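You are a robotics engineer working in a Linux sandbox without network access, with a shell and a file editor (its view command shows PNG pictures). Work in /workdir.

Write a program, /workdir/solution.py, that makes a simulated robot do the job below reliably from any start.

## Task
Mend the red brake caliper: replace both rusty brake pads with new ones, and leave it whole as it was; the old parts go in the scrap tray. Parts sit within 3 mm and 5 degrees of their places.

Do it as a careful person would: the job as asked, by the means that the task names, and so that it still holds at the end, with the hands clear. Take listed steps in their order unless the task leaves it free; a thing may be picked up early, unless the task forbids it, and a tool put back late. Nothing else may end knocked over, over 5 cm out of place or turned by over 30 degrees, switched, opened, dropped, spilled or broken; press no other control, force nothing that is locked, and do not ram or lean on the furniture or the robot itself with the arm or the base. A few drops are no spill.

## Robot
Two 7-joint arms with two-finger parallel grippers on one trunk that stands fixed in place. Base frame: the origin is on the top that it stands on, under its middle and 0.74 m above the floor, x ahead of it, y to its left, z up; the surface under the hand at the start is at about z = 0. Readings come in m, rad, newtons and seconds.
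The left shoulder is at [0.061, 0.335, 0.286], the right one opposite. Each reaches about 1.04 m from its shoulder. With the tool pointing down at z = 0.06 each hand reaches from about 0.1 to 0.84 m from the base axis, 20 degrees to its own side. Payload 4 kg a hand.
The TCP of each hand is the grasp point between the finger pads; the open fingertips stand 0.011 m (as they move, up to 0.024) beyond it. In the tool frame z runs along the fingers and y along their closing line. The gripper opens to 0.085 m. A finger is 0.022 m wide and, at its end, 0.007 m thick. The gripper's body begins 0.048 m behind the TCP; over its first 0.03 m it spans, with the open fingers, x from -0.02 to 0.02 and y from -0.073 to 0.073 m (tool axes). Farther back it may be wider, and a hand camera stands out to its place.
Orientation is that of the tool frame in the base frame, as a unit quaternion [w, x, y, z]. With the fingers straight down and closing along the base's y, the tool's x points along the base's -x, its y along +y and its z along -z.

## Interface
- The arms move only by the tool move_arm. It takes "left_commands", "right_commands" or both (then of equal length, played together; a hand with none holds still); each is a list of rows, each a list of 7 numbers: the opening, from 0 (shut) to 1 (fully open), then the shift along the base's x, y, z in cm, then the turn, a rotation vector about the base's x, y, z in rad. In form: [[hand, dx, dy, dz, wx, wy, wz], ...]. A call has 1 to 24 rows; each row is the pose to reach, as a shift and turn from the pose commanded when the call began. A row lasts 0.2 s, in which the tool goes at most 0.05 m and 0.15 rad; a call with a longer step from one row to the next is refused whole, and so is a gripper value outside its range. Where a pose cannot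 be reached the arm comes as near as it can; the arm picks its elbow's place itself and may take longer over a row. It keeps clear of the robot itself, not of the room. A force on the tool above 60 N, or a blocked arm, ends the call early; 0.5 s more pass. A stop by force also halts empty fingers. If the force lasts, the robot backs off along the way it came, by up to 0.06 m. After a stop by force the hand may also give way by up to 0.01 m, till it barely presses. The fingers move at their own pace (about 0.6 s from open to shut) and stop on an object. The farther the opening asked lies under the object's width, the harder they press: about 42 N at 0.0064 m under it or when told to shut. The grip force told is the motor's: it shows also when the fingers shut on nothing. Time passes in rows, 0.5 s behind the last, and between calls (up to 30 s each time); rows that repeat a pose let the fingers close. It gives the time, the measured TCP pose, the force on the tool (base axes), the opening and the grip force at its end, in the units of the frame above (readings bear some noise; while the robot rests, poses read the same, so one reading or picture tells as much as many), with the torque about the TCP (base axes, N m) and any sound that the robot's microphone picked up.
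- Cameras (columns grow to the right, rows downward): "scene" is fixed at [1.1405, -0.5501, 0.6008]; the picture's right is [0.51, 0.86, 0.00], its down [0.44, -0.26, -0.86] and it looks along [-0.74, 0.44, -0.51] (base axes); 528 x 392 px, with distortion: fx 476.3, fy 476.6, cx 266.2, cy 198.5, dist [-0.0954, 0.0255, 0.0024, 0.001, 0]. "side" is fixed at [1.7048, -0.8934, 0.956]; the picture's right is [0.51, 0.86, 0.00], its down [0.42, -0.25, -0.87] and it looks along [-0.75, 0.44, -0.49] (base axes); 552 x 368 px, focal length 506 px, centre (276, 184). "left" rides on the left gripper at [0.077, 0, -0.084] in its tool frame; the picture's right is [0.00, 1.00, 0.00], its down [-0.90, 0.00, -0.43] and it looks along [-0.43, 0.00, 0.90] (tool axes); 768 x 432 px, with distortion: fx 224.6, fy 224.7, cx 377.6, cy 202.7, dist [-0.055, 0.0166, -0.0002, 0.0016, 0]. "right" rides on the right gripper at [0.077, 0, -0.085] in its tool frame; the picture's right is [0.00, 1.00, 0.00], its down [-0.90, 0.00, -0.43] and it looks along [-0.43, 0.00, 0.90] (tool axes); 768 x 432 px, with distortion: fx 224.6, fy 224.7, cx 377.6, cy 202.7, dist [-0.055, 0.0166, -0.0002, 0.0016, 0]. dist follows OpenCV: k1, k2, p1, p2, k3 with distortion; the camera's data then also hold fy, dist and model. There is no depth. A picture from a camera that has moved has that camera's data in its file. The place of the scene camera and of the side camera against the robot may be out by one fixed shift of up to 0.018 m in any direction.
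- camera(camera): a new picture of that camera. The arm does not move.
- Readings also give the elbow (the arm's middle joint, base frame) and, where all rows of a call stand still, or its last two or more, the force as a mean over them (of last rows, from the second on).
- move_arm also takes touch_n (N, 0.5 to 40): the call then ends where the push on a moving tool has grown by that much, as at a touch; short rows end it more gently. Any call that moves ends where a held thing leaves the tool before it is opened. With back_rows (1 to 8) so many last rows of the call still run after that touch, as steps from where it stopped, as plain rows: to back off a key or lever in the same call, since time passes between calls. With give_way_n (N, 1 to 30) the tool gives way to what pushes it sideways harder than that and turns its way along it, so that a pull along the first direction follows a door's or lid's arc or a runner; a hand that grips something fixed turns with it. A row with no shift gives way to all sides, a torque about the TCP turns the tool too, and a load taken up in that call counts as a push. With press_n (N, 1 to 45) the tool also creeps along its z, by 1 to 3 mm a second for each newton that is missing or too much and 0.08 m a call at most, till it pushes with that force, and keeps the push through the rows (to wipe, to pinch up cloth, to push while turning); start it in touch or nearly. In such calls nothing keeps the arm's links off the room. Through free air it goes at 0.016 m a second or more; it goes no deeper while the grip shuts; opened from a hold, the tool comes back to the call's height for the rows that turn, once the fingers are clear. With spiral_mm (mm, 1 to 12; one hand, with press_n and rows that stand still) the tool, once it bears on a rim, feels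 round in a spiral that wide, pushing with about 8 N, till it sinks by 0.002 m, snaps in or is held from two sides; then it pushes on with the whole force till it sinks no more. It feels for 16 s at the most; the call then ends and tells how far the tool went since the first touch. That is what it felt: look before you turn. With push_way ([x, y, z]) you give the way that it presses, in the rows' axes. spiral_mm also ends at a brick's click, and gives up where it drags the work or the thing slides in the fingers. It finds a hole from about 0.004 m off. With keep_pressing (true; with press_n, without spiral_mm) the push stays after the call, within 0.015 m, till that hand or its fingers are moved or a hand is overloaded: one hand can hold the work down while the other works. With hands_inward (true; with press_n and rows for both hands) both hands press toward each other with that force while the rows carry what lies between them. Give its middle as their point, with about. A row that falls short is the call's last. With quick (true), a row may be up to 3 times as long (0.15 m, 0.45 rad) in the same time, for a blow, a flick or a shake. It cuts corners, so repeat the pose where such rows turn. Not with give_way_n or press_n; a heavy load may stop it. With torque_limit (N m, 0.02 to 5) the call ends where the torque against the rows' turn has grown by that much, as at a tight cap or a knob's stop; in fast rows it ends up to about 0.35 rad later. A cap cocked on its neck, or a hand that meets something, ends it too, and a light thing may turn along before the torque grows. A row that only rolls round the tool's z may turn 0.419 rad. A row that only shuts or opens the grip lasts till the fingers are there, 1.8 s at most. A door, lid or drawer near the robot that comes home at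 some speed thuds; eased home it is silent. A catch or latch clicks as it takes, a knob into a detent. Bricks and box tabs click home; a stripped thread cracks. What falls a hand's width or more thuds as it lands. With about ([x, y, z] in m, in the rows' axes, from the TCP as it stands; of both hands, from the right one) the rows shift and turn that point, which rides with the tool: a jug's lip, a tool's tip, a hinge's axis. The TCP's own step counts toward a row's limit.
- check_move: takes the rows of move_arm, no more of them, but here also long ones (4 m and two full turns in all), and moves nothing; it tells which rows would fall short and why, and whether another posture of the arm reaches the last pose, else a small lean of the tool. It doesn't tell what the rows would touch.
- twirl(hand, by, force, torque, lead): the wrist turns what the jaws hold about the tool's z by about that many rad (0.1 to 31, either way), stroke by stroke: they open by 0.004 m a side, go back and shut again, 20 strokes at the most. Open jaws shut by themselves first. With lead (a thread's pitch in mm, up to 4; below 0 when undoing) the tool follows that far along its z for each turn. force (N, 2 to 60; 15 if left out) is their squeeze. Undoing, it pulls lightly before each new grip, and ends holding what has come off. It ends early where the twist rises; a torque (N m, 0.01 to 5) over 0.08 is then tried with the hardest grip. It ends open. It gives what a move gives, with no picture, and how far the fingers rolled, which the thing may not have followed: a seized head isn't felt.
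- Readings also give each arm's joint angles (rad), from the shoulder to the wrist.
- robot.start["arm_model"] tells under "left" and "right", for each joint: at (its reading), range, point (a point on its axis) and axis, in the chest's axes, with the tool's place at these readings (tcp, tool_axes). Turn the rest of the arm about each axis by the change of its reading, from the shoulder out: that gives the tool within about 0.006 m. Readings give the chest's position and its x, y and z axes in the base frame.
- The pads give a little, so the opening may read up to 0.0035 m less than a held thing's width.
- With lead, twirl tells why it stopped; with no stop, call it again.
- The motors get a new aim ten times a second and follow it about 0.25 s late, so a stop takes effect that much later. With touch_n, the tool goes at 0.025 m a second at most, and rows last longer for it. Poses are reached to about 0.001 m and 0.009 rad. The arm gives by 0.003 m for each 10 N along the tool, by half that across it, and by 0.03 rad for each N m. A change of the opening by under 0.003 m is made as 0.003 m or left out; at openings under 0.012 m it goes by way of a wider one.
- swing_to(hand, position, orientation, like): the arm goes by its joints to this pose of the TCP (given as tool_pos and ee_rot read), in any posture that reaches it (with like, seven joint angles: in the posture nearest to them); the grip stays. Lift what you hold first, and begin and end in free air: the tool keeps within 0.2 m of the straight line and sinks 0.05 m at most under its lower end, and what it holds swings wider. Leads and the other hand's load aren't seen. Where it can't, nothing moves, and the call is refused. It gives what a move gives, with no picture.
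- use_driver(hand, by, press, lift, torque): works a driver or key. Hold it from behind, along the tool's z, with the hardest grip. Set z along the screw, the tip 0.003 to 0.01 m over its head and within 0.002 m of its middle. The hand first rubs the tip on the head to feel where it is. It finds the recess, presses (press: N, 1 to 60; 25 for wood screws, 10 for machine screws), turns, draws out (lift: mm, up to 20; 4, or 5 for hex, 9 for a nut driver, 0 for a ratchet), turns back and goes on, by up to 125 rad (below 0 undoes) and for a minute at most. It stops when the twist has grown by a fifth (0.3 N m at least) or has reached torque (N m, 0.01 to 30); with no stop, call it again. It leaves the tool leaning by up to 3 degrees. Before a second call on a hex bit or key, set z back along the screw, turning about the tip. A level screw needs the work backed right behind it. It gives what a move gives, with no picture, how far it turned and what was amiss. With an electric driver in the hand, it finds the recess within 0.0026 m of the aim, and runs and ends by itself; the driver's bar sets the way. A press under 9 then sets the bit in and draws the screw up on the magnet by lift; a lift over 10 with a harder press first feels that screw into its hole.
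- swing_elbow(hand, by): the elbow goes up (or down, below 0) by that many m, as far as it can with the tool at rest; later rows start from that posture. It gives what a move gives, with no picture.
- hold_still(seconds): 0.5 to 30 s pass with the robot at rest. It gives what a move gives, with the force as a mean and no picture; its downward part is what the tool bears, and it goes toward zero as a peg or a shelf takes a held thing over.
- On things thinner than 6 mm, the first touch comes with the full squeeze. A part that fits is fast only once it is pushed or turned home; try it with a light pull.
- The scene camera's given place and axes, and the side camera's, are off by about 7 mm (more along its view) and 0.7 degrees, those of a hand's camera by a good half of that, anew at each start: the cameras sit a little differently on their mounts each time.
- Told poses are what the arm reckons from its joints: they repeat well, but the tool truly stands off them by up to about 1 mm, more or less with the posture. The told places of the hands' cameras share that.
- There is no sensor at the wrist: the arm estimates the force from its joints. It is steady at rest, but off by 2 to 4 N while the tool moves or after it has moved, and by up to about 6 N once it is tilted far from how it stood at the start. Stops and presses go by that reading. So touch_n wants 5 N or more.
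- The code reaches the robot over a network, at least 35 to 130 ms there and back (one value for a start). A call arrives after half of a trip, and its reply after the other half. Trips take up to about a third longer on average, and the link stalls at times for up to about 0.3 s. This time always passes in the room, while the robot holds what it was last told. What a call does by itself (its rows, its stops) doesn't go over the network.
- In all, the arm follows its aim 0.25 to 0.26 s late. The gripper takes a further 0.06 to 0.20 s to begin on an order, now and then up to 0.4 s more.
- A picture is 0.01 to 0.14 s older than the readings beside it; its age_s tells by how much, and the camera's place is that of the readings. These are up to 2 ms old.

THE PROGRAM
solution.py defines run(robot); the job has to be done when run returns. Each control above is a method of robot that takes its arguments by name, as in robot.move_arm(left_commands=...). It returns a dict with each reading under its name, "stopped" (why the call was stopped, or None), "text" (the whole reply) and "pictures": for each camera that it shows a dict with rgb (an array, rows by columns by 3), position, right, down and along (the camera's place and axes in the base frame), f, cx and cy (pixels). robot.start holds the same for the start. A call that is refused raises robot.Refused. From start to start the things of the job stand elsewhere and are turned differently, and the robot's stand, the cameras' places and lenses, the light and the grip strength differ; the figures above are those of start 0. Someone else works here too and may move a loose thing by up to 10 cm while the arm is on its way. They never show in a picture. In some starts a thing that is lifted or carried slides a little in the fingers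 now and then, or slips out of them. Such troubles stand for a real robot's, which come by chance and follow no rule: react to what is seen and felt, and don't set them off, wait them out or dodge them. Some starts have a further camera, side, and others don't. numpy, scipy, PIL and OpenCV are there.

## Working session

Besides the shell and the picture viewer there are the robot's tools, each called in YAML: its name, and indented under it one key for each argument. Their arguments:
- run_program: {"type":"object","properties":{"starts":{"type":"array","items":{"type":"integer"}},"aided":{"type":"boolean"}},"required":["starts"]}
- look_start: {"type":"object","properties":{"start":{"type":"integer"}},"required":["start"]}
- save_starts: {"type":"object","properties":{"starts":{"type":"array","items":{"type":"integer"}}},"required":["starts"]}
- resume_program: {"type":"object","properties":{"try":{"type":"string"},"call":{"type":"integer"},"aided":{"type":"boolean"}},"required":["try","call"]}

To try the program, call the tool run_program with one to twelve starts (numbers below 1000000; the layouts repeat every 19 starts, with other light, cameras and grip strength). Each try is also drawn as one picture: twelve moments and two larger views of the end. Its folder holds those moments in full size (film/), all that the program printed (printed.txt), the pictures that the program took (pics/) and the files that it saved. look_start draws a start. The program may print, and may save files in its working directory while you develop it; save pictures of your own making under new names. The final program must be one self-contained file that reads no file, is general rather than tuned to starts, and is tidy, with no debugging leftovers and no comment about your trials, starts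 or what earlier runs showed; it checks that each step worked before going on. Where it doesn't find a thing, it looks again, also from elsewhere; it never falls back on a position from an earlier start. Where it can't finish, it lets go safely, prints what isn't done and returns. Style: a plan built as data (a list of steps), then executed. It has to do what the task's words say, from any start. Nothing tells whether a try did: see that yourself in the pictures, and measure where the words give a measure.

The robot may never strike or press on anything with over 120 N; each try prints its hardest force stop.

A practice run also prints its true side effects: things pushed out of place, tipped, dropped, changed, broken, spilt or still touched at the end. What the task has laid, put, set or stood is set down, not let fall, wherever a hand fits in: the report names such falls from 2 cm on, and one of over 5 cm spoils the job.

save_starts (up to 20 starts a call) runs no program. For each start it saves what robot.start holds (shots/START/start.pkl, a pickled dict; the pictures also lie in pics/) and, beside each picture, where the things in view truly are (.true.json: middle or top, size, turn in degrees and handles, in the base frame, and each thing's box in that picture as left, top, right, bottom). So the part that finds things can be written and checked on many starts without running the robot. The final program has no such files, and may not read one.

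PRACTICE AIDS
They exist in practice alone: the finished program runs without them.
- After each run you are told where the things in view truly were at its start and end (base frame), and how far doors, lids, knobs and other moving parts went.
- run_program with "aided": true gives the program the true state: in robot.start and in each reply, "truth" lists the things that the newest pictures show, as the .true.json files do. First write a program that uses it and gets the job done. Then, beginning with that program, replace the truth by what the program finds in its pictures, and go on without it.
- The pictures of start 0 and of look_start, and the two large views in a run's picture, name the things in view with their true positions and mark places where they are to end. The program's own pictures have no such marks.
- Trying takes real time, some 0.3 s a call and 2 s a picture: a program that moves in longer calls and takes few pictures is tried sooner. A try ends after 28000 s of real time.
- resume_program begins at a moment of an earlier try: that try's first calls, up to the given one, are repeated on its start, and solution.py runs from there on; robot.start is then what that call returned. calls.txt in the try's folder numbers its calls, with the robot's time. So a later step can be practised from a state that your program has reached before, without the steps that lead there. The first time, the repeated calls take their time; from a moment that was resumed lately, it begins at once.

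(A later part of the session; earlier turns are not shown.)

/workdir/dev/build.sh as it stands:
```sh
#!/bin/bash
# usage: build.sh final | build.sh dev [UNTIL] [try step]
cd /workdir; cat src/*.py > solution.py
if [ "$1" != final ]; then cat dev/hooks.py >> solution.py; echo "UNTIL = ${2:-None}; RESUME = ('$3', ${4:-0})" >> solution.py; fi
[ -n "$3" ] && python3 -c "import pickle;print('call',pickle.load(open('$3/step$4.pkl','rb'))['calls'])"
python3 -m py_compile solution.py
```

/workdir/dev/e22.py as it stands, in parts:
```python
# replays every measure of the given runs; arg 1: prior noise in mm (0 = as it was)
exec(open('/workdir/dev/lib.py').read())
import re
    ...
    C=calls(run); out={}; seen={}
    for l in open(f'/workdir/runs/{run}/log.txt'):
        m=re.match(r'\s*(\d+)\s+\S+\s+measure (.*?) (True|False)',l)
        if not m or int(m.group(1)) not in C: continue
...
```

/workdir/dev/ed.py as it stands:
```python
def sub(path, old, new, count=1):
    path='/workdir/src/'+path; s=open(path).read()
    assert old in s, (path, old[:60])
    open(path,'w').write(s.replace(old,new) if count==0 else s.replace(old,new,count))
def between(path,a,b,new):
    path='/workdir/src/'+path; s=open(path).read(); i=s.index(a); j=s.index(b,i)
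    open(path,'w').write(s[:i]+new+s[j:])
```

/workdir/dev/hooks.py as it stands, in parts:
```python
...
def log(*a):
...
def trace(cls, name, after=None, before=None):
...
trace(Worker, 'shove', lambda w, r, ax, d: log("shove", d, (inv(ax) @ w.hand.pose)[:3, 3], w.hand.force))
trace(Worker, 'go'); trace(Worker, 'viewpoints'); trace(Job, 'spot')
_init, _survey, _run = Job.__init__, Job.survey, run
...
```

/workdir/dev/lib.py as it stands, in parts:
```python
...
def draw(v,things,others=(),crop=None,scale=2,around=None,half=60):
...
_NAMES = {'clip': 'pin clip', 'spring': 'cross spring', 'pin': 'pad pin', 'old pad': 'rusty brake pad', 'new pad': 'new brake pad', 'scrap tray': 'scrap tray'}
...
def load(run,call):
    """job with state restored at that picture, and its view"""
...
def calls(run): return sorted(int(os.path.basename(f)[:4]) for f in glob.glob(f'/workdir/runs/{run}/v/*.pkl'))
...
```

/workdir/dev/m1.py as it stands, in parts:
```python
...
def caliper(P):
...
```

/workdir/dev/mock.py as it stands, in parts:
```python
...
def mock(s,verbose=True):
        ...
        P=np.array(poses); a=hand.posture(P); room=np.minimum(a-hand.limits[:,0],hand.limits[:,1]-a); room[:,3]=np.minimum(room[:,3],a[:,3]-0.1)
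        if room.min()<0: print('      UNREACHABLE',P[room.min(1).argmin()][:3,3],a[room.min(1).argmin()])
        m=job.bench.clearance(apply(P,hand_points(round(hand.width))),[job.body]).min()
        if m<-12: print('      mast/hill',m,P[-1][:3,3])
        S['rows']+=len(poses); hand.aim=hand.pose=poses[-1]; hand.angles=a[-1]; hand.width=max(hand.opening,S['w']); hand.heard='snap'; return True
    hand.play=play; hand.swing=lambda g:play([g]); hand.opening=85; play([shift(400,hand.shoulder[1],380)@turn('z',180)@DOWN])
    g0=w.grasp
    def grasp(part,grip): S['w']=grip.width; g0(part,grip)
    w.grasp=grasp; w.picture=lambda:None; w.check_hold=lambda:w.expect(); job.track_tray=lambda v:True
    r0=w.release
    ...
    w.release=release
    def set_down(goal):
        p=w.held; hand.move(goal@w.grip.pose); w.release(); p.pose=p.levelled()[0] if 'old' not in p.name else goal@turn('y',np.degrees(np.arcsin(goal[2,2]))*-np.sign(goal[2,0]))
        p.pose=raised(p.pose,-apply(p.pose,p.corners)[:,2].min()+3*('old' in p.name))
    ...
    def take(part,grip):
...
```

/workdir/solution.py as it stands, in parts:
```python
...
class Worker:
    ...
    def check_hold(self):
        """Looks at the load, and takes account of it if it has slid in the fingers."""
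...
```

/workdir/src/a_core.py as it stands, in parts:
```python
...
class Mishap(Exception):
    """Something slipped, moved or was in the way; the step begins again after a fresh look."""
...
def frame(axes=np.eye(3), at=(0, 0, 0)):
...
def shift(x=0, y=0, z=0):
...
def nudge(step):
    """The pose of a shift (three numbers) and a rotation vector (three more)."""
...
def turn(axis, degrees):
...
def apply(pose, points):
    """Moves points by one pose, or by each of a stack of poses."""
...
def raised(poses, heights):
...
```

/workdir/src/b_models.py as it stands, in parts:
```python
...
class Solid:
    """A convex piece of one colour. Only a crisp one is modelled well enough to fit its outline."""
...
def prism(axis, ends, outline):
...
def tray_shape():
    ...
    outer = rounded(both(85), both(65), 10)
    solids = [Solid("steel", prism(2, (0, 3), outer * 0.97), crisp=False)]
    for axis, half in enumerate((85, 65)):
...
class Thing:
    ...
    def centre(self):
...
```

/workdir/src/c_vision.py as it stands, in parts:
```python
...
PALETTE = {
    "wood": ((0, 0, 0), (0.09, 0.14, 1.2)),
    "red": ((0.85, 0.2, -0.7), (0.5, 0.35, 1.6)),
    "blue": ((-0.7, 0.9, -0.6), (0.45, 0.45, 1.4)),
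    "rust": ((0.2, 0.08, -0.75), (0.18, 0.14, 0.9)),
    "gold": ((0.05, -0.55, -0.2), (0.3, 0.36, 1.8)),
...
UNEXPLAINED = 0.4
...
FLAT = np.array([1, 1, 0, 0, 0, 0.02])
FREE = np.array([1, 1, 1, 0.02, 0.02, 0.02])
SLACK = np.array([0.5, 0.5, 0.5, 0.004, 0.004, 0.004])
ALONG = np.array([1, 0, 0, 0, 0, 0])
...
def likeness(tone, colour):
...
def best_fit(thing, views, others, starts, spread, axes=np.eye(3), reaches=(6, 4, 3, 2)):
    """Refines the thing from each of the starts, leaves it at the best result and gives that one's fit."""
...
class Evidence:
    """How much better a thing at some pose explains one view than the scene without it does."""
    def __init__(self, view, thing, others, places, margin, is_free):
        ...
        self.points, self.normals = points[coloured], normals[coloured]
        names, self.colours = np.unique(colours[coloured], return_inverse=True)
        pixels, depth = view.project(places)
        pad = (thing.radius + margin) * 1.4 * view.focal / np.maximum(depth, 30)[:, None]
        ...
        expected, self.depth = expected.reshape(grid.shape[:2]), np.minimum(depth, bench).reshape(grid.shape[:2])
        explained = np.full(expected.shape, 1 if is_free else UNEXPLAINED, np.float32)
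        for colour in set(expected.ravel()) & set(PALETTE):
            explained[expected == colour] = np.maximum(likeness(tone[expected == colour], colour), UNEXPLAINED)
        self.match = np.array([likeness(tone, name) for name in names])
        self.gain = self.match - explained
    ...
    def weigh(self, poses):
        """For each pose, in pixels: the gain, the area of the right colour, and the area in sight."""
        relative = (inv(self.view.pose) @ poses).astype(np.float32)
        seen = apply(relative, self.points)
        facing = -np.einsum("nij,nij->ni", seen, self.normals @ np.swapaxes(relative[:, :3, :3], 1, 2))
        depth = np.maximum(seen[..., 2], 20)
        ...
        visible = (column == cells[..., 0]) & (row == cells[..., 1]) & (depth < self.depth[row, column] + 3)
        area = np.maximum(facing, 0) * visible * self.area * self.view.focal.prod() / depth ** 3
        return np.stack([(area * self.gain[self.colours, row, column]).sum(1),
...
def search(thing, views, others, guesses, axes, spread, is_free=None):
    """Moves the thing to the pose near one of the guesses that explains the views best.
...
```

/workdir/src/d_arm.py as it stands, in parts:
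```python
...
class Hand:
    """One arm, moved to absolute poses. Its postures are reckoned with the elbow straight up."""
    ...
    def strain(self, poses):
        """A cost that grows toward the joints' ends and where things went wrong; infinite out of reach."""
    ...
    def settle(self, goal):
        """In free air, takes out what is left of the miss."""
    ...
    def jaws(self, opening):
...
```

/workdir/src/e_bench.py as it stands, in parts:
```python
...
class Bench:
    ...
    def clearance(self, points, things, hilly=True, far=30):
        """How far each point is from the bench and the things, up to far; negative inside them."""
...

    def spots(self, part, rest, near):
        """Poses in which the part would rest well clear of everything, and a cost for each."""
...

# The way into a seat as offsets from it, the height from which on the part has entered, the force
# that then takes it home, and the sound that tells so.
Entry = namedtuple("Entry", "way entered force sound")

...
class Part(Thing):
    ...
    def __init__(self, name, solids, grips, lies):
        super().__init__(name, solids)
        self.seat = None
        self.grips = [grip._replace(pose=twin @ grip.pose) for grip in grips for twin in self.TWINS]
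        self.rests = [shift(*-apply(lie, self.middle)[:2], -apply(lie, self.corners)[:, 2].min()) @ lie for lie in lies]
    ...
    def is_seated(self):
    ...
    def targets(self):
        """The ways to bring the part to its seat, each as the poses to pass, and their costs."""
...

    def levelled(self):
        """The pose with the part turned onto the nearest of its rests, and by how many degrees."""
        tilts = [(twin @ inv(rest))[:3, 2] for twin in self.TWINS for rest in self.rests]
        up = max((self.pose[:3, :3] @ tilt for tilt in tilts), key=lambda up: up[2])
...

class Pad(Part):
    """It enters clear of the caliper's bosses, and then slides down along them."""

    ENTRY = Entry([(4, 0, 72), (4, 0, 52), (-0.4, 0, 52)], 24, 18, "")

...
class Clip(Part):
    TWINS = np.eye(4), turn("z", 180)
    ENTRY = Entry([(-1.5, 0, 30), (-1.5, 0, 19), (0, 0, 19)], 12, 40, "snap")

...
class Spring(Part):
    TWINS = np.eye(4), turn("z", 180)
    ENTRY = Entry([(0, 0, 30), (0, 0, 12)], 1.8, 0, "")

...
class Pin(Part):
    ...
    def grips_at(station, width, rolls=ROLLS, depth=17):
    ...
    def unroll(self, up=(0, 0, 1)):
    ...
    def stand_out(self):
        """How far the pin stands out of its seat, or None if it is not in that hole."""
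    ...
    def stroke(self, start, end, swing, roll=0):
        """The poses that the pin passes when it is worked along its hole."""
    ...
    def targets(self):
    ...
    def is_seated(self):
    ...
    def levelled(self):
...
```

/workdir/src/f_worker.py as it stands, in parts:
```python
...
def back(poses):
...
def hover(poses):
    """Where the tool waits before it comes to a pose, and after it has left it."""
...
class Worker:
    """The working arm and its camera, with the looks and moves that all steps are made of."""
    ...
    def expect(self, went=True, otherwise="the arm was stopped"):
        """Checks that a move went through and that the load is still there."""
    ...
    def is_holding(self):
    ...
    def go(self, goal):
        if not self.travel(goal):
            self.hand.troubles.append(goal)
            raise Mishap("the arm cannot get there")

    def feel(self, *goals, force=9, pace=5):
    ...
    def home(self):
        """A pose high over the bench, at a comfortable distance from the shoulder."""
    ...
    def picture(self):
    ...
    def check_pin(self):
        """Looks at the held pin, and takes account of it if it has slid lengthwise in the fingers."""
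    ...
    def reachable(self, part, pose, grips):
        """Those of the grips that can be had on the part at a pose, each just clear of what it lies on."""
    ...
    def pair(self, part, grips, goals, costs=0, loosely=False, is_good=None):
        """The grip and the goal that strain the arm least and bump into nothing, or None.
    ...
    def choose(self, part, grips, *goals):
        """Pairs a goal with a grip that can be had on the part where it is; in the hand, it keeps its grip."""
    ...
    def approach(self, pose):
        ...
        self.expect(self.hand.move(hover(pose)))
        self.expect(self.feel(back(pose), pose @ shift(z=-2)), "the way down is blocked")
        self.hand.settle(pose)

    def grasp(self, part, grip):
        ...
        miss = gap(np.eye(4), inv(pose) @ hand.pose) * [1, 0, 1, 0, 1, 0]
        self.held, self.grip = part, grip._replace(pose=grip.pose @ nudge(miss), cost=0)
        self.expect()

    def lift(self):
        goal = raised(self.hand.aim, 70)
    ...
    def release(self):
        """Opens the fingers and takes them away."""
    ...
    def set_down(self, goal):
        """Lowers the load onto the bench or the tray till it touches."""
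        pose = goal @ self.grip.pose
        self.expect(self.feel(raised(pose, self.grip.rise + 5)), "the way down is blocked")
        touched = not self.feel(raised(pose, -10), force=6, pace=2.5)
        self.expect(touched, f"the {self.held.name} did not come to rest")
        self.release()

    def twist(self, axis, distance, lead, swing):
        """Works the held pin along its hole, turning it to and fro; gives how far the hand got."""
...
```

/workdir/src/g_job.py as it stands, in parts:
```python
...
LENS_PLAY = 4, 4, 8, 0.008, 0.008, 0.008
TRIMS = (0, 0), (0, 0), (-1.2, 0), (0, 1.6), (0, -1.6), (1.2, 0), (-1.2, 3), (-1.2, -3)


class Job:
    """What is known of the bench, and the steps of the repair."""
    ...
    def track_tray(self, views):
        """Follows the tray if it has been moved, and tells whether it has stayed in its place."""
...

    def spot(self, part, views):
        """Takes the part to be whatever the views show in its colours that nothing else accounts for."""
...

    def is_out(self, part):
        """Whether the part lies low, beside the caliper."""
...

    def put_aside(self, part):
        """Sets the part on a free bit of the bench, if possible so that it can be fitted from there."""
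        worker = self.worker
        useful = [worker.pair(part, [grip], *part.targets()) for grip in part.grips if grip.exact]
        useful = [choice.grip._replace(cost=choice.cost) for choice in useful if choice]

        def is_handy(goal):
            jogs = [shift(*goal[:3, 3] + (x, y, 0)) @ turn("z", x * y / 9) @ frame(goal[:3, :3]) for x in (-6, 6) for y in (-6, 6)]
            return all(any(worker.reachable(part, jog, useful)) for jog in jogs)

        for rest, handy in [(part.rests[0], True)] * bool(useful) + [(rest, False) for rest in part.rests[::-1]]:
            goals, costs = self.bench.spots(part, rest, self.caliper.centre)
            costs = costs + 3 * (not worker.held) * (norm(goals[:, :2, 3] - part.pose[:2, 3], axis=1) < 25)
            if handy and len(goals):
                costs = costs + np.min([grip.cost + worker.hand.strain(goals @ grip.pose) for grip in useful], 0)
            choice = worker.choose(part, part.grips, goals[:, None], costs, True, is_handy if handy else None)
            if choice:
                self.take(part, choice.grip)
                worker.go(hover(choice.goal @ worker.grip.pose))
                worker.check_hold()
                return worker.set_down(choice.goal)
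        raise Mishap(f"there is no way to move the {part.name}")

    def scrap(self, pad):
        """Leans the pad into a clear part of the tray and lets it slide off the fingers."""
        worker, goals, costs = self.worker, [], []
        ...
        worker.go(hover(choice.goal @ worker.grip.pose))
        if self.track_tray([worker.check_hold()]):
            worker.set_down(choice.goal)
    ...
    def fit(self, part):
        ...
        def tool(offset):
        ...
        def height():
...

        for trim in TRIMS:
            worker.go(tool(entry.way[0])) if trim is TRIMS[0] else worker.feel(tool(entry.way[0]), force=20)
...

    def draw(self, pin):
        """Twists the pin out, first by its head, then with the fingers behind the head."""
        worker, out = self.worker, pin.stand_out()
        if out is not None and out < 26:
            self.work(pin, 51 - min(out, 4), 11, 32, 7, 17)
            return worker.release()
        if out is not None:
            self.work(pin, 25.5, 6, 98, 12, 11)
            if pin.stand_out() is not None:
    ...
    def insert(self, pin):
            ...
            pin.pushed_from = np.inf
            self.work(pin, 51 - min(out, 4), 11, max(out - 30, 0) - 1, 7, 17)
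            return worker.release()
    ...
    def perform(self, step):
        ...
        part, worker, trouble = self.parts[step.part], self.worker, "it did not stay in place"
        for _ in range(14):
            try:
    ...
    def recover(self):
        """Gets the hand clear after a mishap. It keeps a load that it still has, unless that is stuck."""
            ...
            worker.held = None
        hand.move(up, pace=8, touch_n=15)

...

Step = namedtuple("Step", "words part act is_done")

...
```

View /tmp/m.png

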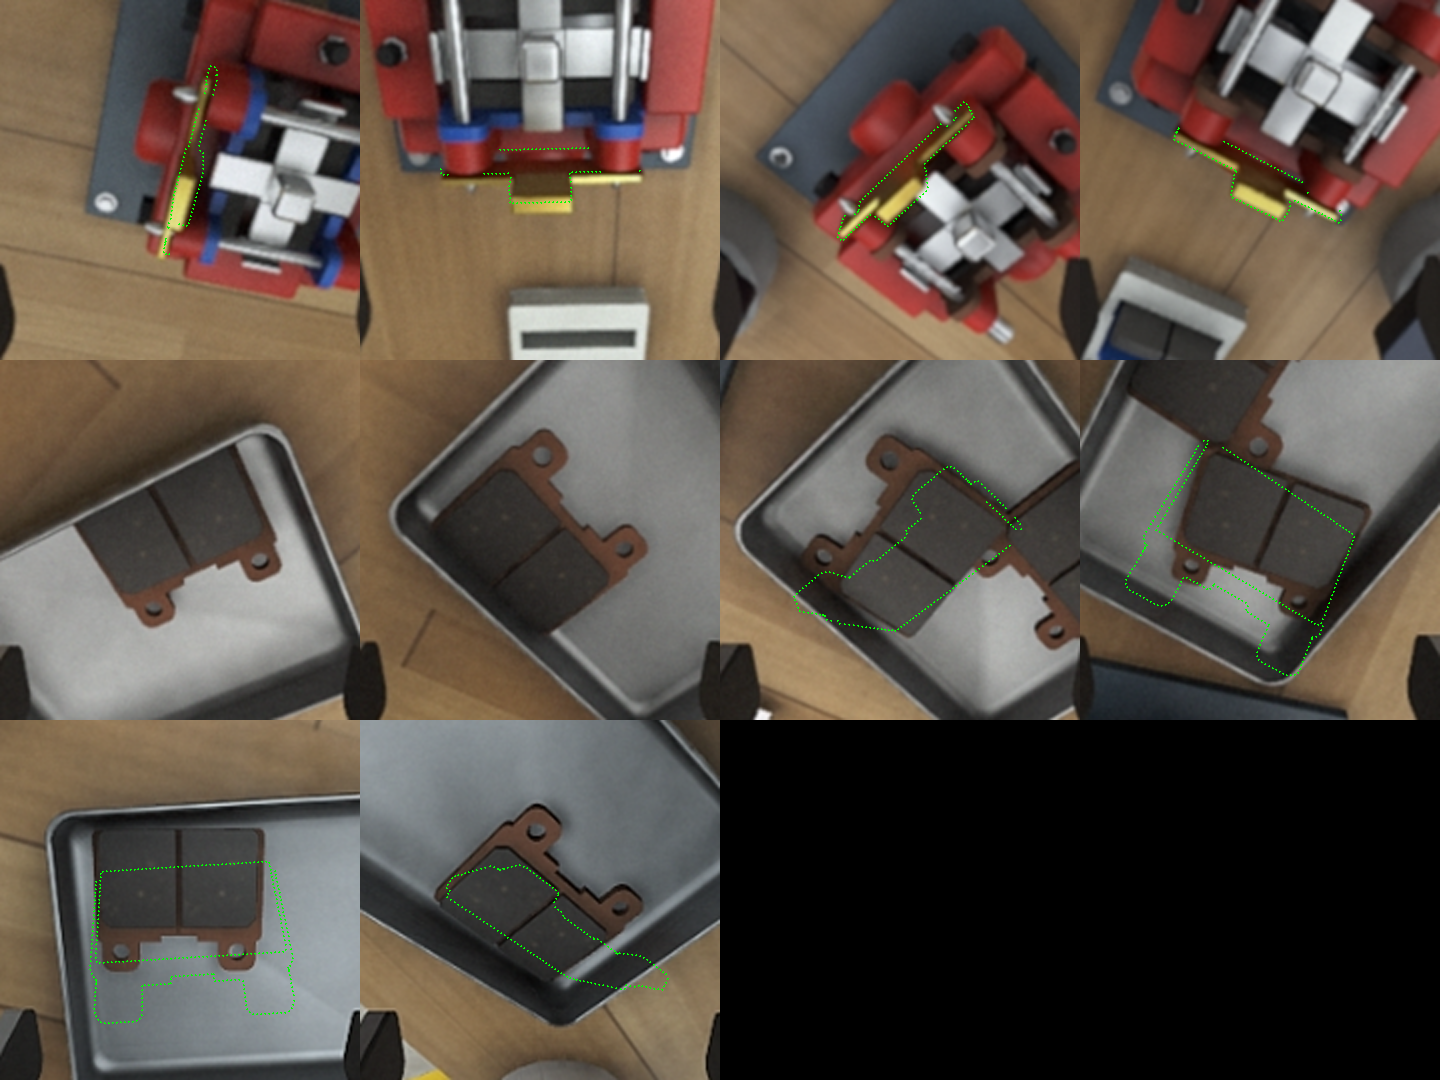

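```bash
cd /workdir && cat > /tmp/p1.py <<'EOF'
exec(open('/workdir/dev/ed.py').read())
sub('c_vision.py','''        names, self.colours = np.unique(colours[coloured], return_inverse=True)
''','''        self.matt = ~np.isin(colours[coloured], ("steel", "gold"))
        names, self.colours = np.unique(colours[coloured], return_inverse=True)
''')
sub('c_vision.py','''        """For each pose, in pixels: the gain, the area of the right colour, and the area in sight."""''',
'''        """For each pose, in pixels: the gain, the area of the right colour, and the area in sight.

        Shiny faces count only where they look up; elsewhere they mirror the bench.
        """''')
sub('c_vision.py','''        area = np.maximum(facing, 0) * visible''','''        visible &= self.matt | (poses[:, 2, :3] @ self.normals.T > 0.3)
        area = np.maximum(facing, 0) * visible''')
sub('b_models.py','''solids = [Solid("steel", prism(2, (0, 3), outer * 0.97), crisp=False)]''','''solids = [Solid("pale", prism(2, (0, 3), outer * 0.97), crisp=False)]''')
between('e_bench.py','    def levelled(self):\n        """The pose with','class Pad(Part)','''    def toppled(self):
        """The part turned about its middle onto each of its rests, with the degrees it takes, nearest first."""
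        results = []
        for twin, rest in itertools.product(self.TWINS, self.rests):
            up = self.pose[:3, :3] @ (twin @ inv(rest))[:3, 2]
            axis, angle = np.cross(up, [0, 0, 1]), np.arccos(np.clip(up[2], -1, 1))
            tilt = nudge([0, 0, 0, *axis / (norm(axis) + 1e-9) * angle])
            results.append((shift(*self.centre) @ tilt @ shift(*-self.centre) @ self.pose, np.degrees(angle)))
        return sorted(results, key=lambda result: result[1])


''')
sub('e_bench.py','''    def levelled(self):
        self.unroll()
        return super().levelled()''','''    def toppled(self):
        self.unroll()
        return super().toppled()''')
sub('e_bench.py','''    def spots(self, part, rest, near):''','''    def landing(self, part, pose, fall):
        """Where the part comes to rest if it sinks straight down from about that pose, or None if not so soon."""
        poses = raised(pose, np.arange(-fall, 10, 0.25))
        free = self.clearance(apply(poses, part.hull), self.others(part), hilly=False).min(1) > -0.1
        return poses[np.flatnonzero(~free)[-1] + 1] if free[-1] and not free.all() else None

    def spots(self, part, rest, near):''')
between('g_job.py','    def spot(self, part, views):','    def is_out(','''    def spot(self, part, views, within=2000):
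        """Takes the part to be whatever the views show in its colours that nothing else accounts for."""
        others, before, is_free = self.bench.others(part), part.pose, self.bench.is_free
        hints = [hint for view in views for hint in Evidence(view, part, others, part.centre[None], within, is_free).hints(30)
                 if norm(hint - part.centre) < within + part.radius]
        if hints:
            guesses = [shift(*hint) @ turn("z", yaw) @ lie for hint in hints for yaw in range(0, 360, 20) for lie in part.rests]
            if search(part, views, others, guesses, np.eye(3), FREE * (8, 8, 4, 10, 10, 10), is_free)[0] > 0.08:
                return True
        part.pose = before
        return False

    def measure(self, part, views):
        """Fits the part to close views, and tells whether they bear that out."""
        others, fittings, believed, is_free = self.bench.others(part), part.fittings(), part.pose, self.bench.is_free
        if isinstance(part, Pin) and fittings:
            gain = search(part, views, others, fittings, part.seat[:3, :3], ALONG + SLACK, is_free)[0]
            if best_fit(part, views, others, [part.pose], ALONG + SLACK, part.seat[:3, :3], (3, 2, 2)) + 2 * gain > 0.85:
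                part.pose = part.seat @ shift((inv(part.seat) @ part.pose)[0, 3])
                return True
        landings = [self.bench.landing(part, pose, 40) for pose, tilt in part.toppled() if tilt < 65]
        search(part, views, others, [believed, *(pose for pose in landings if pose is not None)], np.eye(3), 4 * FREE, is_free)
        merit, pose = self.judge(part, views, [part.pose, believed, *fittings[:1]])
        if merit < 1.3 and not part.is_seated() and self.spot(part, views, 70):
            merit, pose = max((merit, pose), self.judge(part, views, [part.pose]), key=lambda result: result[0])
        part.pose = pose if merit > 0.75 else believed
        return merit > 0.75

    def judge(self, part, views, starts):
        """Fits the part freely, then to its seat or onto what it lies on if it is near; gives a merit and the pose."""
        others, is_free = self.bench.others(part), self.bench.is_free
        fit = best_fit(part, views, others, starts, 2 * FREE)
        free, (level, tilt) = part.pose, part.toppled()[0]
        landing = self.bench.landing(part, level, 6)
        if part.is_seated():
            part.pose = part.seat
        elif tilt < 9 and landing is not None:
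            search(part, views, others, [landing], np.eye(3), 2 * FLAT, is_free)
            resting = best_fit(part, views, others, [part.pose], 2 * FLAT, reaches=(3, 2, 2)) + 0.15
            fit, part.pose = (resting, part.pose) if resting > fit else (fit, free)
        return fit + 2 * search(part, views, others, [part.pose], np.eye(3), 0 * FREE, is_free)[0], part.pose

''')
EOF
python3 /tmp/p1.py; sed -i 's/p.levelled()\[0\]/p.toppled()[0][0]/' dev/mock.py
(time python3 dev/e22.py 0 023_start0 024_start1 024_start3 > /tmp/a.txt 2>&1 & python3 dev/e22.py 0 024_start6 024_start11 > /tmp/b.txt 2>&1; wait); cat /tmp/a.txt /tmp/b.txt
```

```text
023_start0 {'clip': [1.01, 1.84, 1.98], 'pin': [1.5, 1.53, 1.59], 'spring': [1.65, 2.24], 'old pad': [1.68, 1.89], 'new pad': [1.09, 1.27, 1.56]}
024_start1 {'clip': [0.82, 1.73], 'pin': [2.18]}
024_start3 293 first old pad False [-0.87] prior 192.3 err [-190.   -29.3   -5. ] true [ 449. -135.   72.] 0 2.8s
024_start3 {'clip': [1.26, 1.93], 'pin': [1.73, 2.1], 'spring': [1.61, 2.24], 'old pad': [-0.87, 0.96, 0.99], 'new pad': [1.08, 1.49, 1.55]}
024_start6 {'clip': [0.82, 1.52], 'pin': [1.83, 1.89, 2.12], 'spring': [1.59, 1.62, 2.15], 'old pad': [0.96, 1.08, 1.63], 'new pad': [0.89, 1.44, 1.5]}
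024_start11 332 second old pad True [1.61] prior 37.3 err [ 0.3 -1.1 -2.7] true [ 726. -141.   11.] 90 1.9s
024_start11 {'clip': [1.31, 1.43], 'pin': [1.59, 1.76], 'spring': [1.55, 2.2], 'old pad': [1.11, 1.24, 1.61], 'new pad': [1.55, 1.59, 1.72]}
real	2m33.958s
user	2m45.195s
sys	0m0.811s
```

```bash
cd /workdir && cat > dev/e24.py <<'EOF'
# merit of parts that are NOT in their seats, in close pictures of the caliper
exec(open('/workdir/dev/lib.py').read())
import re
np.set_printoptions(precision=1)
M=[]
_j=Job.judge
def judge(s,*a): r=_j(s,*a); M.append(round(float(r[0]),2)); return r
Job.judge=judge
Job.spot=lambda *a:False
for run in sys.argv[1:]:
    C=calls(run); n={}
    for l in open(f'/workdir/runs/{run}/log.txt'):
        m=re.match(r'\s*(\d+)\s+\S+\s+measure (.*?) (True|False)',l)
        if not m or int(m.group(1)) not in C: continue
        c,name=int(m.group(1)),m.group(2); k=C.index(c)
        vs=[load(run,x)[1] for x in C[k-1:k+1]]; job=load(run,c)[0]
        if norm(job.parts[name].centre-job.caliper.centre)>90: continue
        for p in job.parts.values():
            if any(norm(1e3*np.array(t['centre'])-apply(p.seat,p.middle))<(60 if isinstance(p,Pin) else 12) for t in vs[1].truth if t['name']==[x for k_,x in _NAMES.items() if p.name.endswith(k_)][0]): continue
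            if 'pad' in p.name and any(q.is_seated() for q in job.parts.values() if q is not p and q.seat is p.seat): continue
            n[p.name]=n.get(p.name,0)+1
            if n[p.name]%4!=1: continue
            old=p.pose; p.pose=p.seat; M.clear(); ok=job.measure(p,vs); print(run,c,p.name,ok,M,(inv(p.seat)@p.pose)[:3,3]); p.pose=old
EOF
(time python3 dev/e24.py 023_start0 024_start6 > /tmp/a.txt 2>&1 & python3 dev/e22.py 20 024_start6 024_start11 023_start0 > /tmp/b.txt 2>&1; wait); cat /tmp/a.txt /tmp/b.txt
```

```text
023_start0 88 clip False [-1.0] [0. 0. 0.]
023_start0 88 first new pad False [0.39] [0. 0. 0.]
023_start0 88 second new pad False [-0.36] [0. 0. 0.]
023_start0 167 first pin False [-0.68] [0. 0. 0.]
023_start0 338 spring False [0.33] [0. 0. 0.]
023_start0 338 second pin False [-0.99] [0. 0. 0.]
023_start0 338 first old pad False [-0.32] [0. 0. 0.]
023_start0 338 second old pad False [-0.7] [0. 0. 0.]
023_start0 403 clip False [-1.15] [0. 0. 0.]
023_start0 481 first old pad False [-0.42] [0. 0. 0.]
023_start0 481 second old pad False [-0.51] [0. 0. 0.]
023_start0 643 clip False [-0.87] [0. 0. 0.]
024_start6 29 first new pad False [-0.04] [0. 0. 0.]
024_start6 29 second new pad False [0.09] [0. 0. 0.]
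024_start6 52 clip False [-1.02] [0. 0. 0.]
024_start6 125 first new pad False [-0.46] [0. 0. 0.]
024_start6 125 second new pad False [-0.34] [0. 0. 0.]
024_start6 139 clip False [-0.5] [0. 0. 0.]
024_start6 226 first new pad False [-0.18] [0. 0. 0.]
024_start6 226 second new pad False [0.27] [0. 0. 0.]
024_start6 246 clip False [-0.74] [0. 0. 0.]
024_start6 246 first pin False [-0.75] [0. 0. 0.]
024_start6 297 second pin False [-0.74] [ 0. -0.  0.]
024_start6 323 spring False [-0.05] [0. 0. 0.]
024_start6 323 first new pad False [-0.5] [0. 0. 0.]
024_start6 323 second new pad False [0.21] [0. 0. 0.]
024_start6 354 clip False [-0.72] [0. 0. 0.]
024_start6 354 first pin False [-0.99] [0. 0. 0.]
024_start6 354 first old pad False [-0.71] [0. 0. 0.]
024_start6 422 second old pad False [-0.58] [0. 0. 0.]
024_start6 485 second pin False [-0.89] [ 0. -0.  0.]
024_start6 580 clip False [-1.16] [0. 0. 0.]
024_start6 580 first old pad False [-0.43] [0. 0. 0.]
024_start6 595 second old pad False [-0.5] [0. 0. 0.]
024_start6 635 second pin False [-0.15] [ 0. -0.  0.]
024_start6 669 clip False [-0.33] [0. 0. 0.]
024_start6 669 first old pad False [-0.32] [0. 0. 0.]
024_start6 674 second old pad False [-0.41] [0. 0. 0.]
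024_start6 690 second pin False [-0.23] [ 0. -0.  0.]
024_start6 709 clip False [-0.61] [0. 0. 0.]
024_start6 709 first old pad False [-0.38] [0. 0. 0.]
024_start6 714 second old pad False [-0.36] [0. 0. 0.]
024_start6 731 second pin False [0.19] [ 0. -0.  0.]
024_start6 752 clip False [-0.51] [0. 0. 0.]
024_start6 752 first old pad False [-0.39] [0. 0. 0.]
024_start6 293 second pin True [0.06, 1.7] prior 3.3 err [-1.1 -4.   0.4] true [381. 119.   4.] 88 6.6s
024_start6 319 spring True [1.42] prior 1.1 err [ -2.  -29.9 -35.3] true [660. 281.  12.] 0 0.5s
024_start6 {'clip': [1.52], 'pin': [1.7, 1.82, 1.89], 'spring': [1.42, 2.15], 'old pad': [1.63, 1.74]}
024_start11 295 first old pad True [0.26, 1.52] prior 37.4 err [-0.1 -0.8  2.1] true [ 776. -101.    8.] 90 2.7s
024_start11 {'clip': [1.43], 'pin': [1.65, 1.75], 'spring': [2.2], 'old pad': [1.52, 1.78]}
023_start0 202 second pin True [-0.4, 1.75] prior 3.1 err [-120.1   29.7    6.5] true [ 339. -140.    4.] 88 8.2s
023_start0 {'clip': [1.85, 1.99], 'pin': [1.51, 1.52, 1.58], 'spring': [2.24], 'old pad': [1.68, 1.89]}
real	2m27.351s
user	2m56.514s
sys	0m0.747s
```

```bash
cd /workdir && cat > /tmp/p1.py <<'EOF'
exec(open('/workdir/dev/ed.py').read())
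sub('g_job.py','''        part.pose = pose if merit > 0.75 else believed
        return merit > 0.75
''','''        part.pose = pose if merit > 0.6 else believed
        return merit > 0.6
''')
sub('g_job.py','''        return fit + 2 * search(part, views, others, [part.pose], np.eye(3), 0 * FREE, is_free)[0], part.pose
''','''        points = apply(part.pose, part.hull)
        adrift = max(-points[:, 2].min(), self.bench.clearance(points, others, hilly=False).min(), 4) - 4
        return fit + 2 * search(part, views, others, [part.pose], np.eye(3), 0 * FREE, is_free)[0] - adrift / 6, part.pose
''')
EOF
python3 /tmp/p1.py; cat > /tmp/t.py <<'EOF'
exec(open('/workdir/dev/lib.py').read())
run,c='023_start0',202
C=calls(run); k=C.index(c)
vs=[load(run,x)[1] for x in C[k-1:k+1]]; job=load(run,c)[0]
for p in job.parts.values(): print(p.name,p.centre)
print([(t['name'],t['centre']) for t in vs[1].truth])
from PIL import Image
Image.fromarray(np.vstack([draw(v,list(job.parts.values()),[job.caliper,job.rack],scale=1) for v in vs])).save('/tmp/m.png')
EOF
python3 /tmp/t.py
```

```text
clip [ 639.98 -220.05    3.03]
spring [ 470.42 -134.97   95.25]
first pin [ 479.69 -278.7     4.4 ]
second pin [ 340.26 -138.96    6.58]
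first old pad [ 492.42 -134.92   72.5 ]
second old pad [ 448.42 -135.03   72.5 ]
first new pad [ 197.65 -157.63   36.5 ]
second new pad [ 261.65 -157.21   36.5 ]Traceback (most recent call last):
  File "/tmp/t.py", line 6, in <module>
    print([(t['name'],t['centre']) for t in vs[1].truth])
                      ~^^^^^^^^^^
KeyError: 'centre'
```

View /tmp/m.png

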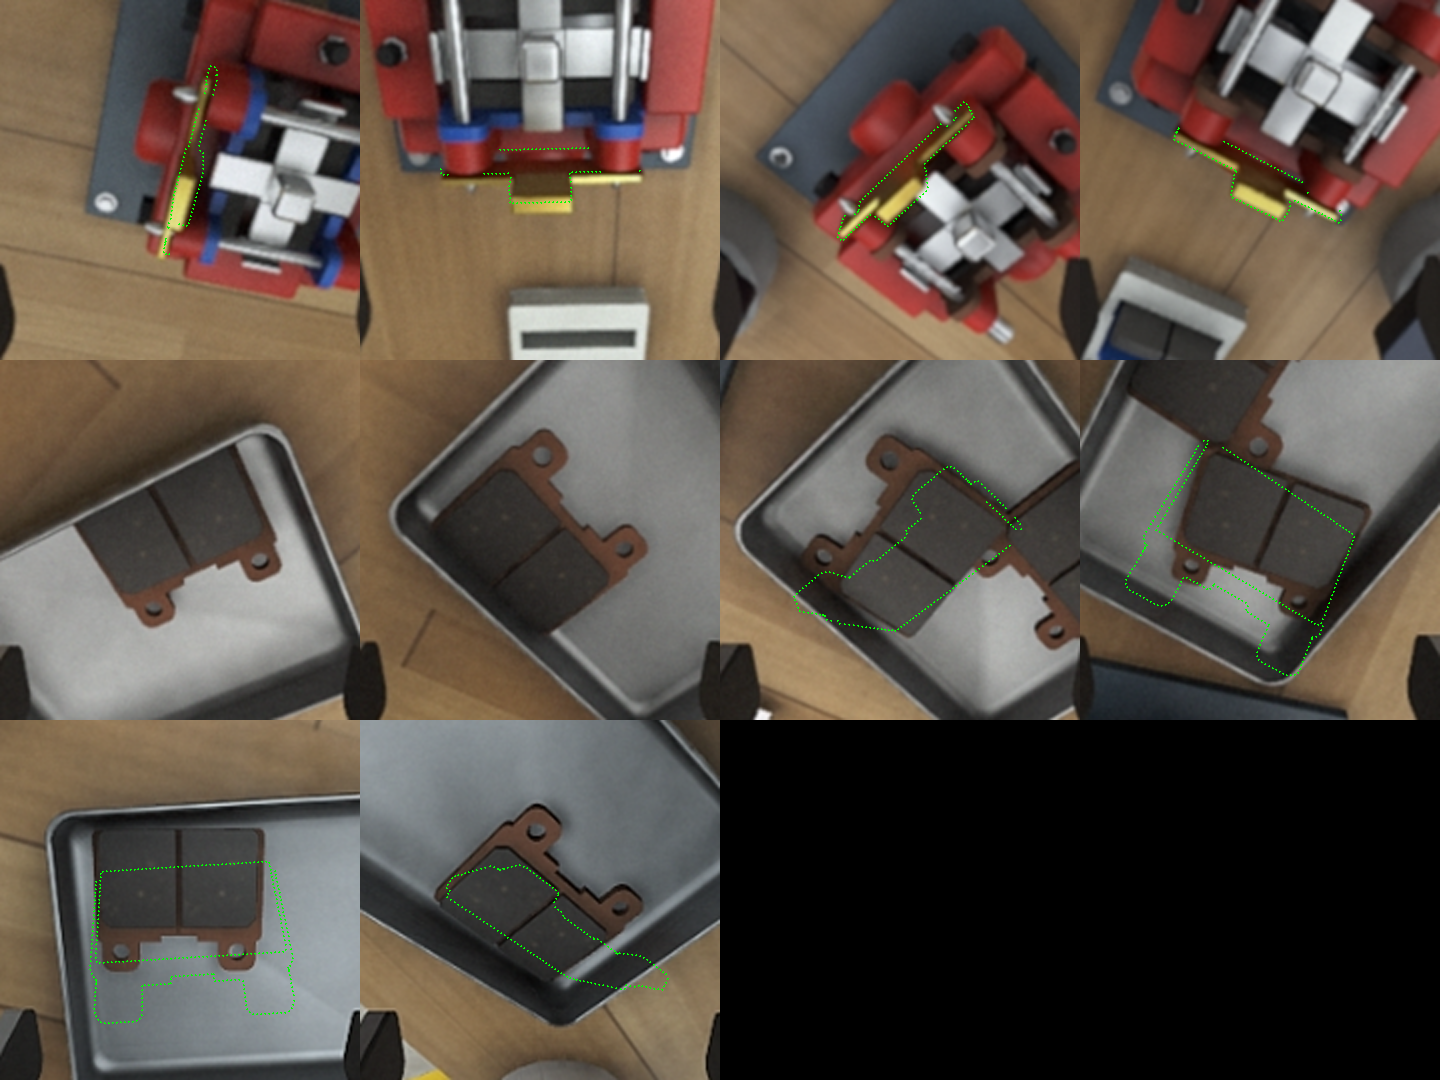

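```bash
cd /workdir && cat > /tmp/p1.py <<'EOF'
exec(open('/workdir/dev/ed.py').read())
sub('c_vision.py','''        explained = np.full(expected.shape, 1 if is_free else UNEXPLAINED, np.float32)
        for colour in set(expected.ravel()) & set(PALETTE):
            explained[expected == colour] = np.maximum(likeness(tone[expected == colour], colour), UNEXPLAINED)
''','''        explained = np.float32(np.where(np.isin(expected, list(PALETTE)) | (not is_free), UNEXPLAINED, 1))
        for colour in set(expected.ravel()) & set(PALETTE):
            near = cv2.dilate(np.uint8(expected == colour), np.ones((5, 5) if self.stride == 1 else (3, 3))) > 0
            explained[near] = np.maximum(likeness(tone[near], colour), explained[near])
''')
EOF
python3 /tmp/p1.py; (time python3 dev/e22.py 0 023_start0 024_start1 024_start3 024_start6 > /tmp/a.txt 2>&1 & python3 dev/e22.py 20 024_start6 024_start11 023_start0 024_start3 > /tmp/b.txt 2>&1; wait); cat /tmp/a.txt /tmp/b.txt
```

```text
023_start0 {'clip': [1.01, 1.84, 1.98], 'pin': [1.5, 1.53, 1.59], 'spring': [1.56, 2.24], 'old pad': [1.68, 1.89], 'new pad': [1.09, 1.22, 1.56]}
024_start1 {'clip': [0.81, 1.73], 'pin': [2.18]}
024_start3 293 first old pad False [-0.93] prior 192.3 err [-190.   -29.3   -5. ] true [ 449. -135.   72.] 0 3.1s
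024_start3 {'clip': [1.26, 1.93], 'pin': [1.73, 2.1], 'spring': [1.53, 2.24], 'old pad': [-0.93, 0.95, 1.19], 'new pad': [1.05, 1.49, 1.55]}
024_start6 246 second pin True [] prior 0.9 err [ 2.2 -0.6 -0.1] true [496. 108.  96.] 92 1.3s
024_start6 {'clip': [0.82, 1.52], 'pin': [1.83, 1.89, 2.12], 'spring': [1.49, 1.51, 2.15], 'old pad': [0.89, 1.04, 1.65], 'new pad': [0.87, 1.37, 1.5]}
024_start6 293 second pin True [-11.76, 1.74] prior 3.3 err [-1.1 -4.   0.3] true [381. 119.   4.] 88 7.0s
024_start6 {'clip': [1.52], 'pin': [1.74, 1.82, 1.89], 'spring': [2.15, 2.22], 'old pad': [1.62, 1.73]}
024_start11 {'clip': [1.41], 'pin': [1.65, 1.76], 'spring': [2.21], 'old pad': [1.53, 1.75]}
023_start0 {'clip': [1.85, 1.99], 'pin': [1.53, 1.57, 1.57], 'spring': [2.24], 'old pad': [1.68, 1.89]}
024_start3 224 second pin False [-7.54, -2.82] prior 2.6 err [-15.5  35.1  -3.5] true [ 340. -201.    4.] 88 5.5s
024_start3 533 second new pad False [-5.96] prior 124.7 err [-15.5 -58.5 115.4] true [344. -13.   8.] 90 3.5s
024_start3 {'clip': [1.94], 'pin': [-2.82, 1.74], 'spring': [2.24], 'old pad': [1.48, 1.5, 1.51], 'new pad': [-5.96, 1.95, 1.99]}
real	3m36.178s
user	3m59.991s
sys	0m1.279s
```

```bash
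cd /workdir && cat > /tmp/p1.py <<'EOF'
exec(open('/workdir/dev/ed.py').read())
# entries
sub('e_bench.py','''# The way into a seat as offsets from it, the height from which on the part has entered, the force
# that then takes it home, and the sound that tells so.
Entry = namedtuple("Entry", "way entered force sound")''','''# The way into a seat as offsets from it, the height from which on the part has entered, the force that
# then takes it home, the height and the sound that tell so, and how many catches a grip on it bears.
Entry = namedtuple("Entry", "way entered force landed sound tries")

# Where to try next, across the seat, when a part catches.
TRIMS = (0, 0), (0, 0), (0, 1.5), (0, -1.5), (-1.2, 0), (1.2, 0), (-0.6, 2.8), (-0.6, -2.8)''')
sub('e_bench.py','''        self.seat = None
''','''        self.seat, self.trims = None, itertools.cycle(TRIMS)
''')
sub('e_bench.py','(-0.4, 0, 52)], 24, 18, "")','(-0.4, 0, 52)], 24, 18, 7, "", 1)')
sub('e_bench.py','(0, 0, 19)], 12, 40, "snap")','(0, 0, 19)], 12, 40, 12, "snap", 6)')
sub('e_bench.py','(0, 0, 12)], 1.8, 0, "")','(0, 0, 12)], 0, 0, 1.8, "", 4)')
sub('g_job.py','''TRIMS = (0, 0), (0, 0), (-1.2, 0), (0, 1.6), (0, -1.6), (1.2, 0), (-1.2, 3), (-1.2, -3)
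''','')
between('g_job.py','        for trim in TRIMS:','    def draw(self, pin)','''        for attempt, trim in zip(range(entry.tries), part.trims):
            worker.feel(tool(entry.way[0]), force=20) if attempt else worker.go(tool(entry.way[0]))
            hand.settle(tool(entry.way[0]))
            if not worker.feel(*map(tool, entry.way[1:]), pace=3):
                continue
            hand.settle(tool(entry.way[-1]))
            hand.heard = ""
            worker.feel(tool((*entry.way[-1][:2], -5)), force=8, pace=2.5)
            if entry.force and height() < entry.entered and "snap" not in hand.heard:
                worker.feel(tool((*entry.way[-1][:2], -14)), force=entry.force, pace=2)
            if entry.sound in hand.heard and height() < entry.landed:
                worker.expect(hand.move(raised(hand.pose, 0.5)))
                return worker.release()
        worker.grip = worker.grip._replace(exact=False)
        raise Mishap(f"the {part.name} does not go in")

    def work(self, pin, end, by_head):
        """Grips a pin that is in its hole, and twists it along till it stands out by so much."""
        worker, out = self.worker, pin.stand_out()
        station, width, lead, swing = (51 - np.clip(min(out, end), 0, 4), 11, 7, 17) if by_head else (23.5, 6, 12, 11)
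        choice = worker.choose(pin, pin.grips_at(station, width), [pin.stroke(out, end, swing)])
        worker.expect(choice, f"the {pin.name} is out of reach")
        worker.grasp(pin, choice.grip)
        worker.twist(pin.seat, end - out, lead, swing)

''')
sub('g_job.py','''        if out is not None and out < 26:
            self.work(pin, 51 - min(out, 4), 11, 32, 7, 17)''','''        if out is not None and out < 28:
            self.work(pin, 34, by_head=True)''')
sub('g_job.py','self.work(pin, 25.5, 6, 98, 12, 11)','self.work(pin, 98, by_head=False)')
sub('g_job.py','self.work(pin, 51 - min(out, 4), 11, max(out - 30, 0) - 1, 7, 17)','self.work(pin, max(out - 30, 0) - 0.5, by_head=True)')
sub('g_job.py','''            worker.check_hold()
            hand.settle(before''','''            worker.check_pin()
            hand.settle(before''')
sub('g_job.py','''                worker.check_hold()
                if (inv(pin.seat)''','''                worker.check_pin()
                if (inv(pin.seat)''')
sub('g_job.py','if self.track_tray([worker.check_hold()]):','if self.track_tray([worker.picture()]):')
between('g_job.py','    def put_aside(self, part):','    def scrap(self','''    def put_aside(self, part):
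        """Sets the part on a free bit of the bench: so that it can be fitted from there, or else stood up."""
        worker = self.worker
        fitting = [worker.pair(part, [grip], *part.targets()) for grip in part.grips if grip.exact]
        fitting = [choice.grip._replace(cost=choice.cost) for choice in fitting if choice]
        righting = [grip for grip in part.grips if (part.rests[0] @ grip.pose)[2, 2] < -0.6]

        def is_handy(goal):
            jogs = [shift(*goal[:3, 3] + (x, y, 0)) @ turn("z", x * y / 9) @ frame(goal[:3, :3]) for x in (-6, 6) for y in (-6, 6)]
            return all(any(worker.reachable(part, jog, wanted)) for jog in jogs)

        for wanted, rest in (fitting, part.rests[0]), *itertools.product((righting, part.grips), part.rests[::-1]):
            goals, costs = self.bench.spots(part, rest, self.caliper.centre)
            if not wanted or not len(goals):
                continue
            costs = (costs + np.min([grip.cost + worker.hand.strain(goals @ grip.pose) for grip in wanted], 0)
                     + 3 * (not worker.held) * (norm(goals[:, :2, 3] - part.pose[:2, 3], axis=1) < 25))
            choice = worker.choose(part, part.grips, goals[:, None], costs, True, is_handy)
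            if choice:
                self.take(part, choice.grip)
                worker.go(hover(choice.goal @ worker.grip.pose))
                return worker.set_down(choice.goal)
        raise Mishap(f"there is no way to move the {part.name}")

''')
between('f_worker.py','        pose = goal @ self.grip.pose\n        self.expect(self.feel(raised(pose, self.grip.rise','    def twist(','''        pose = goal @ self.grip.pose
        if self.feel(raised(pose, self.grip.rise + 5)):
            self.feel(raised(pose, -10), force=6, pace=2.5)
        self.expect(self.hand.pose[2, 3] < pose[2, 3] + 30, "the way down is blocked")
        self.release()

''')
sub('f_worker.py','''        self.expect(self.feel(back(pose), pose @ shift(z=-2)), "the way down is blocked")
''','''        if not self.feel(back(pose), pose @ shift(z=-2)):
            self.shun(pose, "the way down is blocked")
''')
sub('f_worker.py','''            self.hand.troubles.append(goal)
            raise Mishap("the arm cannot get there")
''','''            self.shun(goal, "the arm cannot get there")

    def shun(self, pose, reason):
        """Has the next attempt prefer other poses than this one."""
        self.hand.troubles.append(pose)
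        raise Mishap(reason)
''')
sub('f_worker.py','''grip.pose @ nudge(miss), cost=0)
        self.expect()
''','''grip.pose @ nudge(miss), cost=0)
        if not self.is_holding():
            self.shun(pose, f"the fingers missed the {part.name}")
''')
sub('g_job.py','for _ in range(14):','for _ in range(24):')
between('g_job.py','        hand.move(up, pace=8, touch_n=15)','Step = namedtuple','''        if not hand.move(up, pace=8, touch_n=15) and not hand.stopped:
            hand.swing(worker.home())

    def withdraw(self):
        """Sets down whatever is still held, if need be right where it is, and takes the hand away."""
        worker, hand = self.worker, self.worker.hand
        for _ in range(3):
            try:
                if worker.held:
                    self.put_aside(worker.held)
                hand.opening = Hand.WIDE
                return worker.go(worker.home())
            except Mishap:
                self.recover()
        if worker.held:
            start = hand.aim
            hand.move(raised(start, -start[2, 3]), touch_n=8)
            hand.jaws(worker.grip.opening)
            hand.move(start, pace=10)


''')
EOF
python3 /tmp/p1.py
python3 - <<'EOF'
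s=open('/workdir/dev/mock.py').read()
s=s.replace("w.check_hold=lambda:w.expect()","w.check_pin=lambda:w.expect(); hand.is_wound=lambda:False")
open('/workdir/dev/mock.py','w').write(s)
s=open('/workdir/dev/hooks.py').read()
s=s.replace("trace(Worker, 'go');","""trace(Job, 'judge', lambda j, r, *a: log("  judge", r[0]))
_feel = Worker.feel
def feel(w, *g, **k):
    r = _feel(w, *g, **k)
    if not r and w.held and w.held.seat is not None and norm(w.held.pose[:3, 3] - w.held.seat[:3, 3]) < 120: log("felt", w.held.name, (inv(w.held.seat) @ w.held.pose)[:3, 3], k.get('force'))
    return r
Worker.feel = feel
_shove = Worker.shove
def shove(w, ax, d):
    move = w.hand.move
    def m(*g, **k): r = move(*g, **k); log("   shoving", (inv(ax) @ w.hand.pose)[:3, 3], w.hand.force @ ax[:3, :3]); return r
    w.hand.move = m
    try: _shove(w, ax, d)
    finally: del w.hand.move
Worker.shove = shove
trace(Worker, 'go');""")
open('/workdir/dev/hooks.py','w').write(s)
EOF
(python3 dev/mock.py q 0 1 3 6 > /tmp/a.txt 2>&1 & python3 dev/mock.py q 8 9 11 15 > /tmp/b.txt 2>&1; wait); tail -n 30 /tmp/a.txt /tmp/b.txt
```

```text
==> /tmp/a.txt <==
Traceback (most recent call last):
  File "/workdir/dev/mock.py", line 61, in <module>
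    for s in sys.argv[2:]: job=mock(int(s),sys.argv[1]=='v')
                               ~~~~^^^^^^^^^^^^^^^^^^^^^^^^^
  File "/workdir/dev/mock.py", line 9, in mock
    tt=[t for v in vs for t in v.truth if t['name']=='scrap tray'][0]; job.tray.pose=shift(*1e3*np.array(tt['centre'][:2]))@turn('z',tt['yaw'])
       ~~~~~~~~~~~~~~~~~~~~~~~~~~~~~~~~~~~~~~~~~~~~~~~~~~~~~~~~~~~^^^
IndexError: list index out of range

==> /tmp/b.txt <==
   none
start 8 rows 2785 cpu 6
   none
start 9 rows 2779 cpu 6
Traceback (most recent call last):
  File "/workdir/dev/mock.py", line 61, in <module>
    for s in sys.argv[2:]: job=mock(int(s),sys.argv[1]=='v')
                               ~~~~^^^^^^^^^^^^^^^^^^^^^^^^^
  File "/workdir/dev/mock.py", line 9, in mock
    tt=[t for v in vs for t in v.truth if t['name']=='scrap tray'][0]; job.tray.pose=shift(*1e3*np.array(tt['centre'][:2]))@turn('z',tt['yaw'])
       ~~~~~~~~~~~~~~~~~~~~~~~~~~~~~~~~~~~~~~~~~~~~~~~~~~~~~~~~~~~^^^
IndexError: list index out of range
```

```bash
cd /workdir && ls -d runs/019* | tr '\n' ' '; (python3 dev/mock.py q 1 3 6 > /tmp/a.txt 2>&1 & python3 dev/mock.py q 15 12 13 > /tmp/b.txt 2>&1; wait); tail -n 12 /tmp/a.txt /tmp/b.txt | cut -c1-160; dev/build.sh dev
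```

```text
runs/019_start1 runs/019_start10 runs/019_start12 runs/019_start15 runs/019_start2 runs/019_start3 runs/019_start4 runs/019_start5 runs/019_start6 runs/019_start7 runs/019_start8 runs/019_start9 ==> /tmp/a.txt <==
   none
   none
   none
   none
   none
   none
   none
GIVE UP draw the first pin the first pin is out of reach
start 1 rows 1225 cpu 11
start 3 rows 2646 cpu 6
   none
start 6 rows 2819 cpu 6

==> /tmp/b.txt <==
GIVE UP draw the first pin the first pin is out of reach
start 15 rows 1208 cpu 11
   none
start 12 rows 2802 cpu 7
Traceback (most recent call last):
  File "/workdir/dev/mock.py", line 61, in <module>
    for s in sys.argv[2:]: job=mock(int(s),sys.argv[1]=='v')
                               ~~~~^^^^^^^^^^^^^^^^^^^^^^^^^
  File "/workdir/dev/mock.py", line 9, in mock
    tt=[t for v in vs for t in v.truth if t['name']=='scrap tray'][0]; job.tray.pose=shift(*1e3*np.array(tt['centre'][:2]))@turn('z',tt['yaw'])
       ~~~~~~~~~~~~~~~~~~~~~~~~~~~~~~~~~~~~~~~~~~~~~~~~~~~~~~~~~~~^^^
IndexError: list index out of range
```

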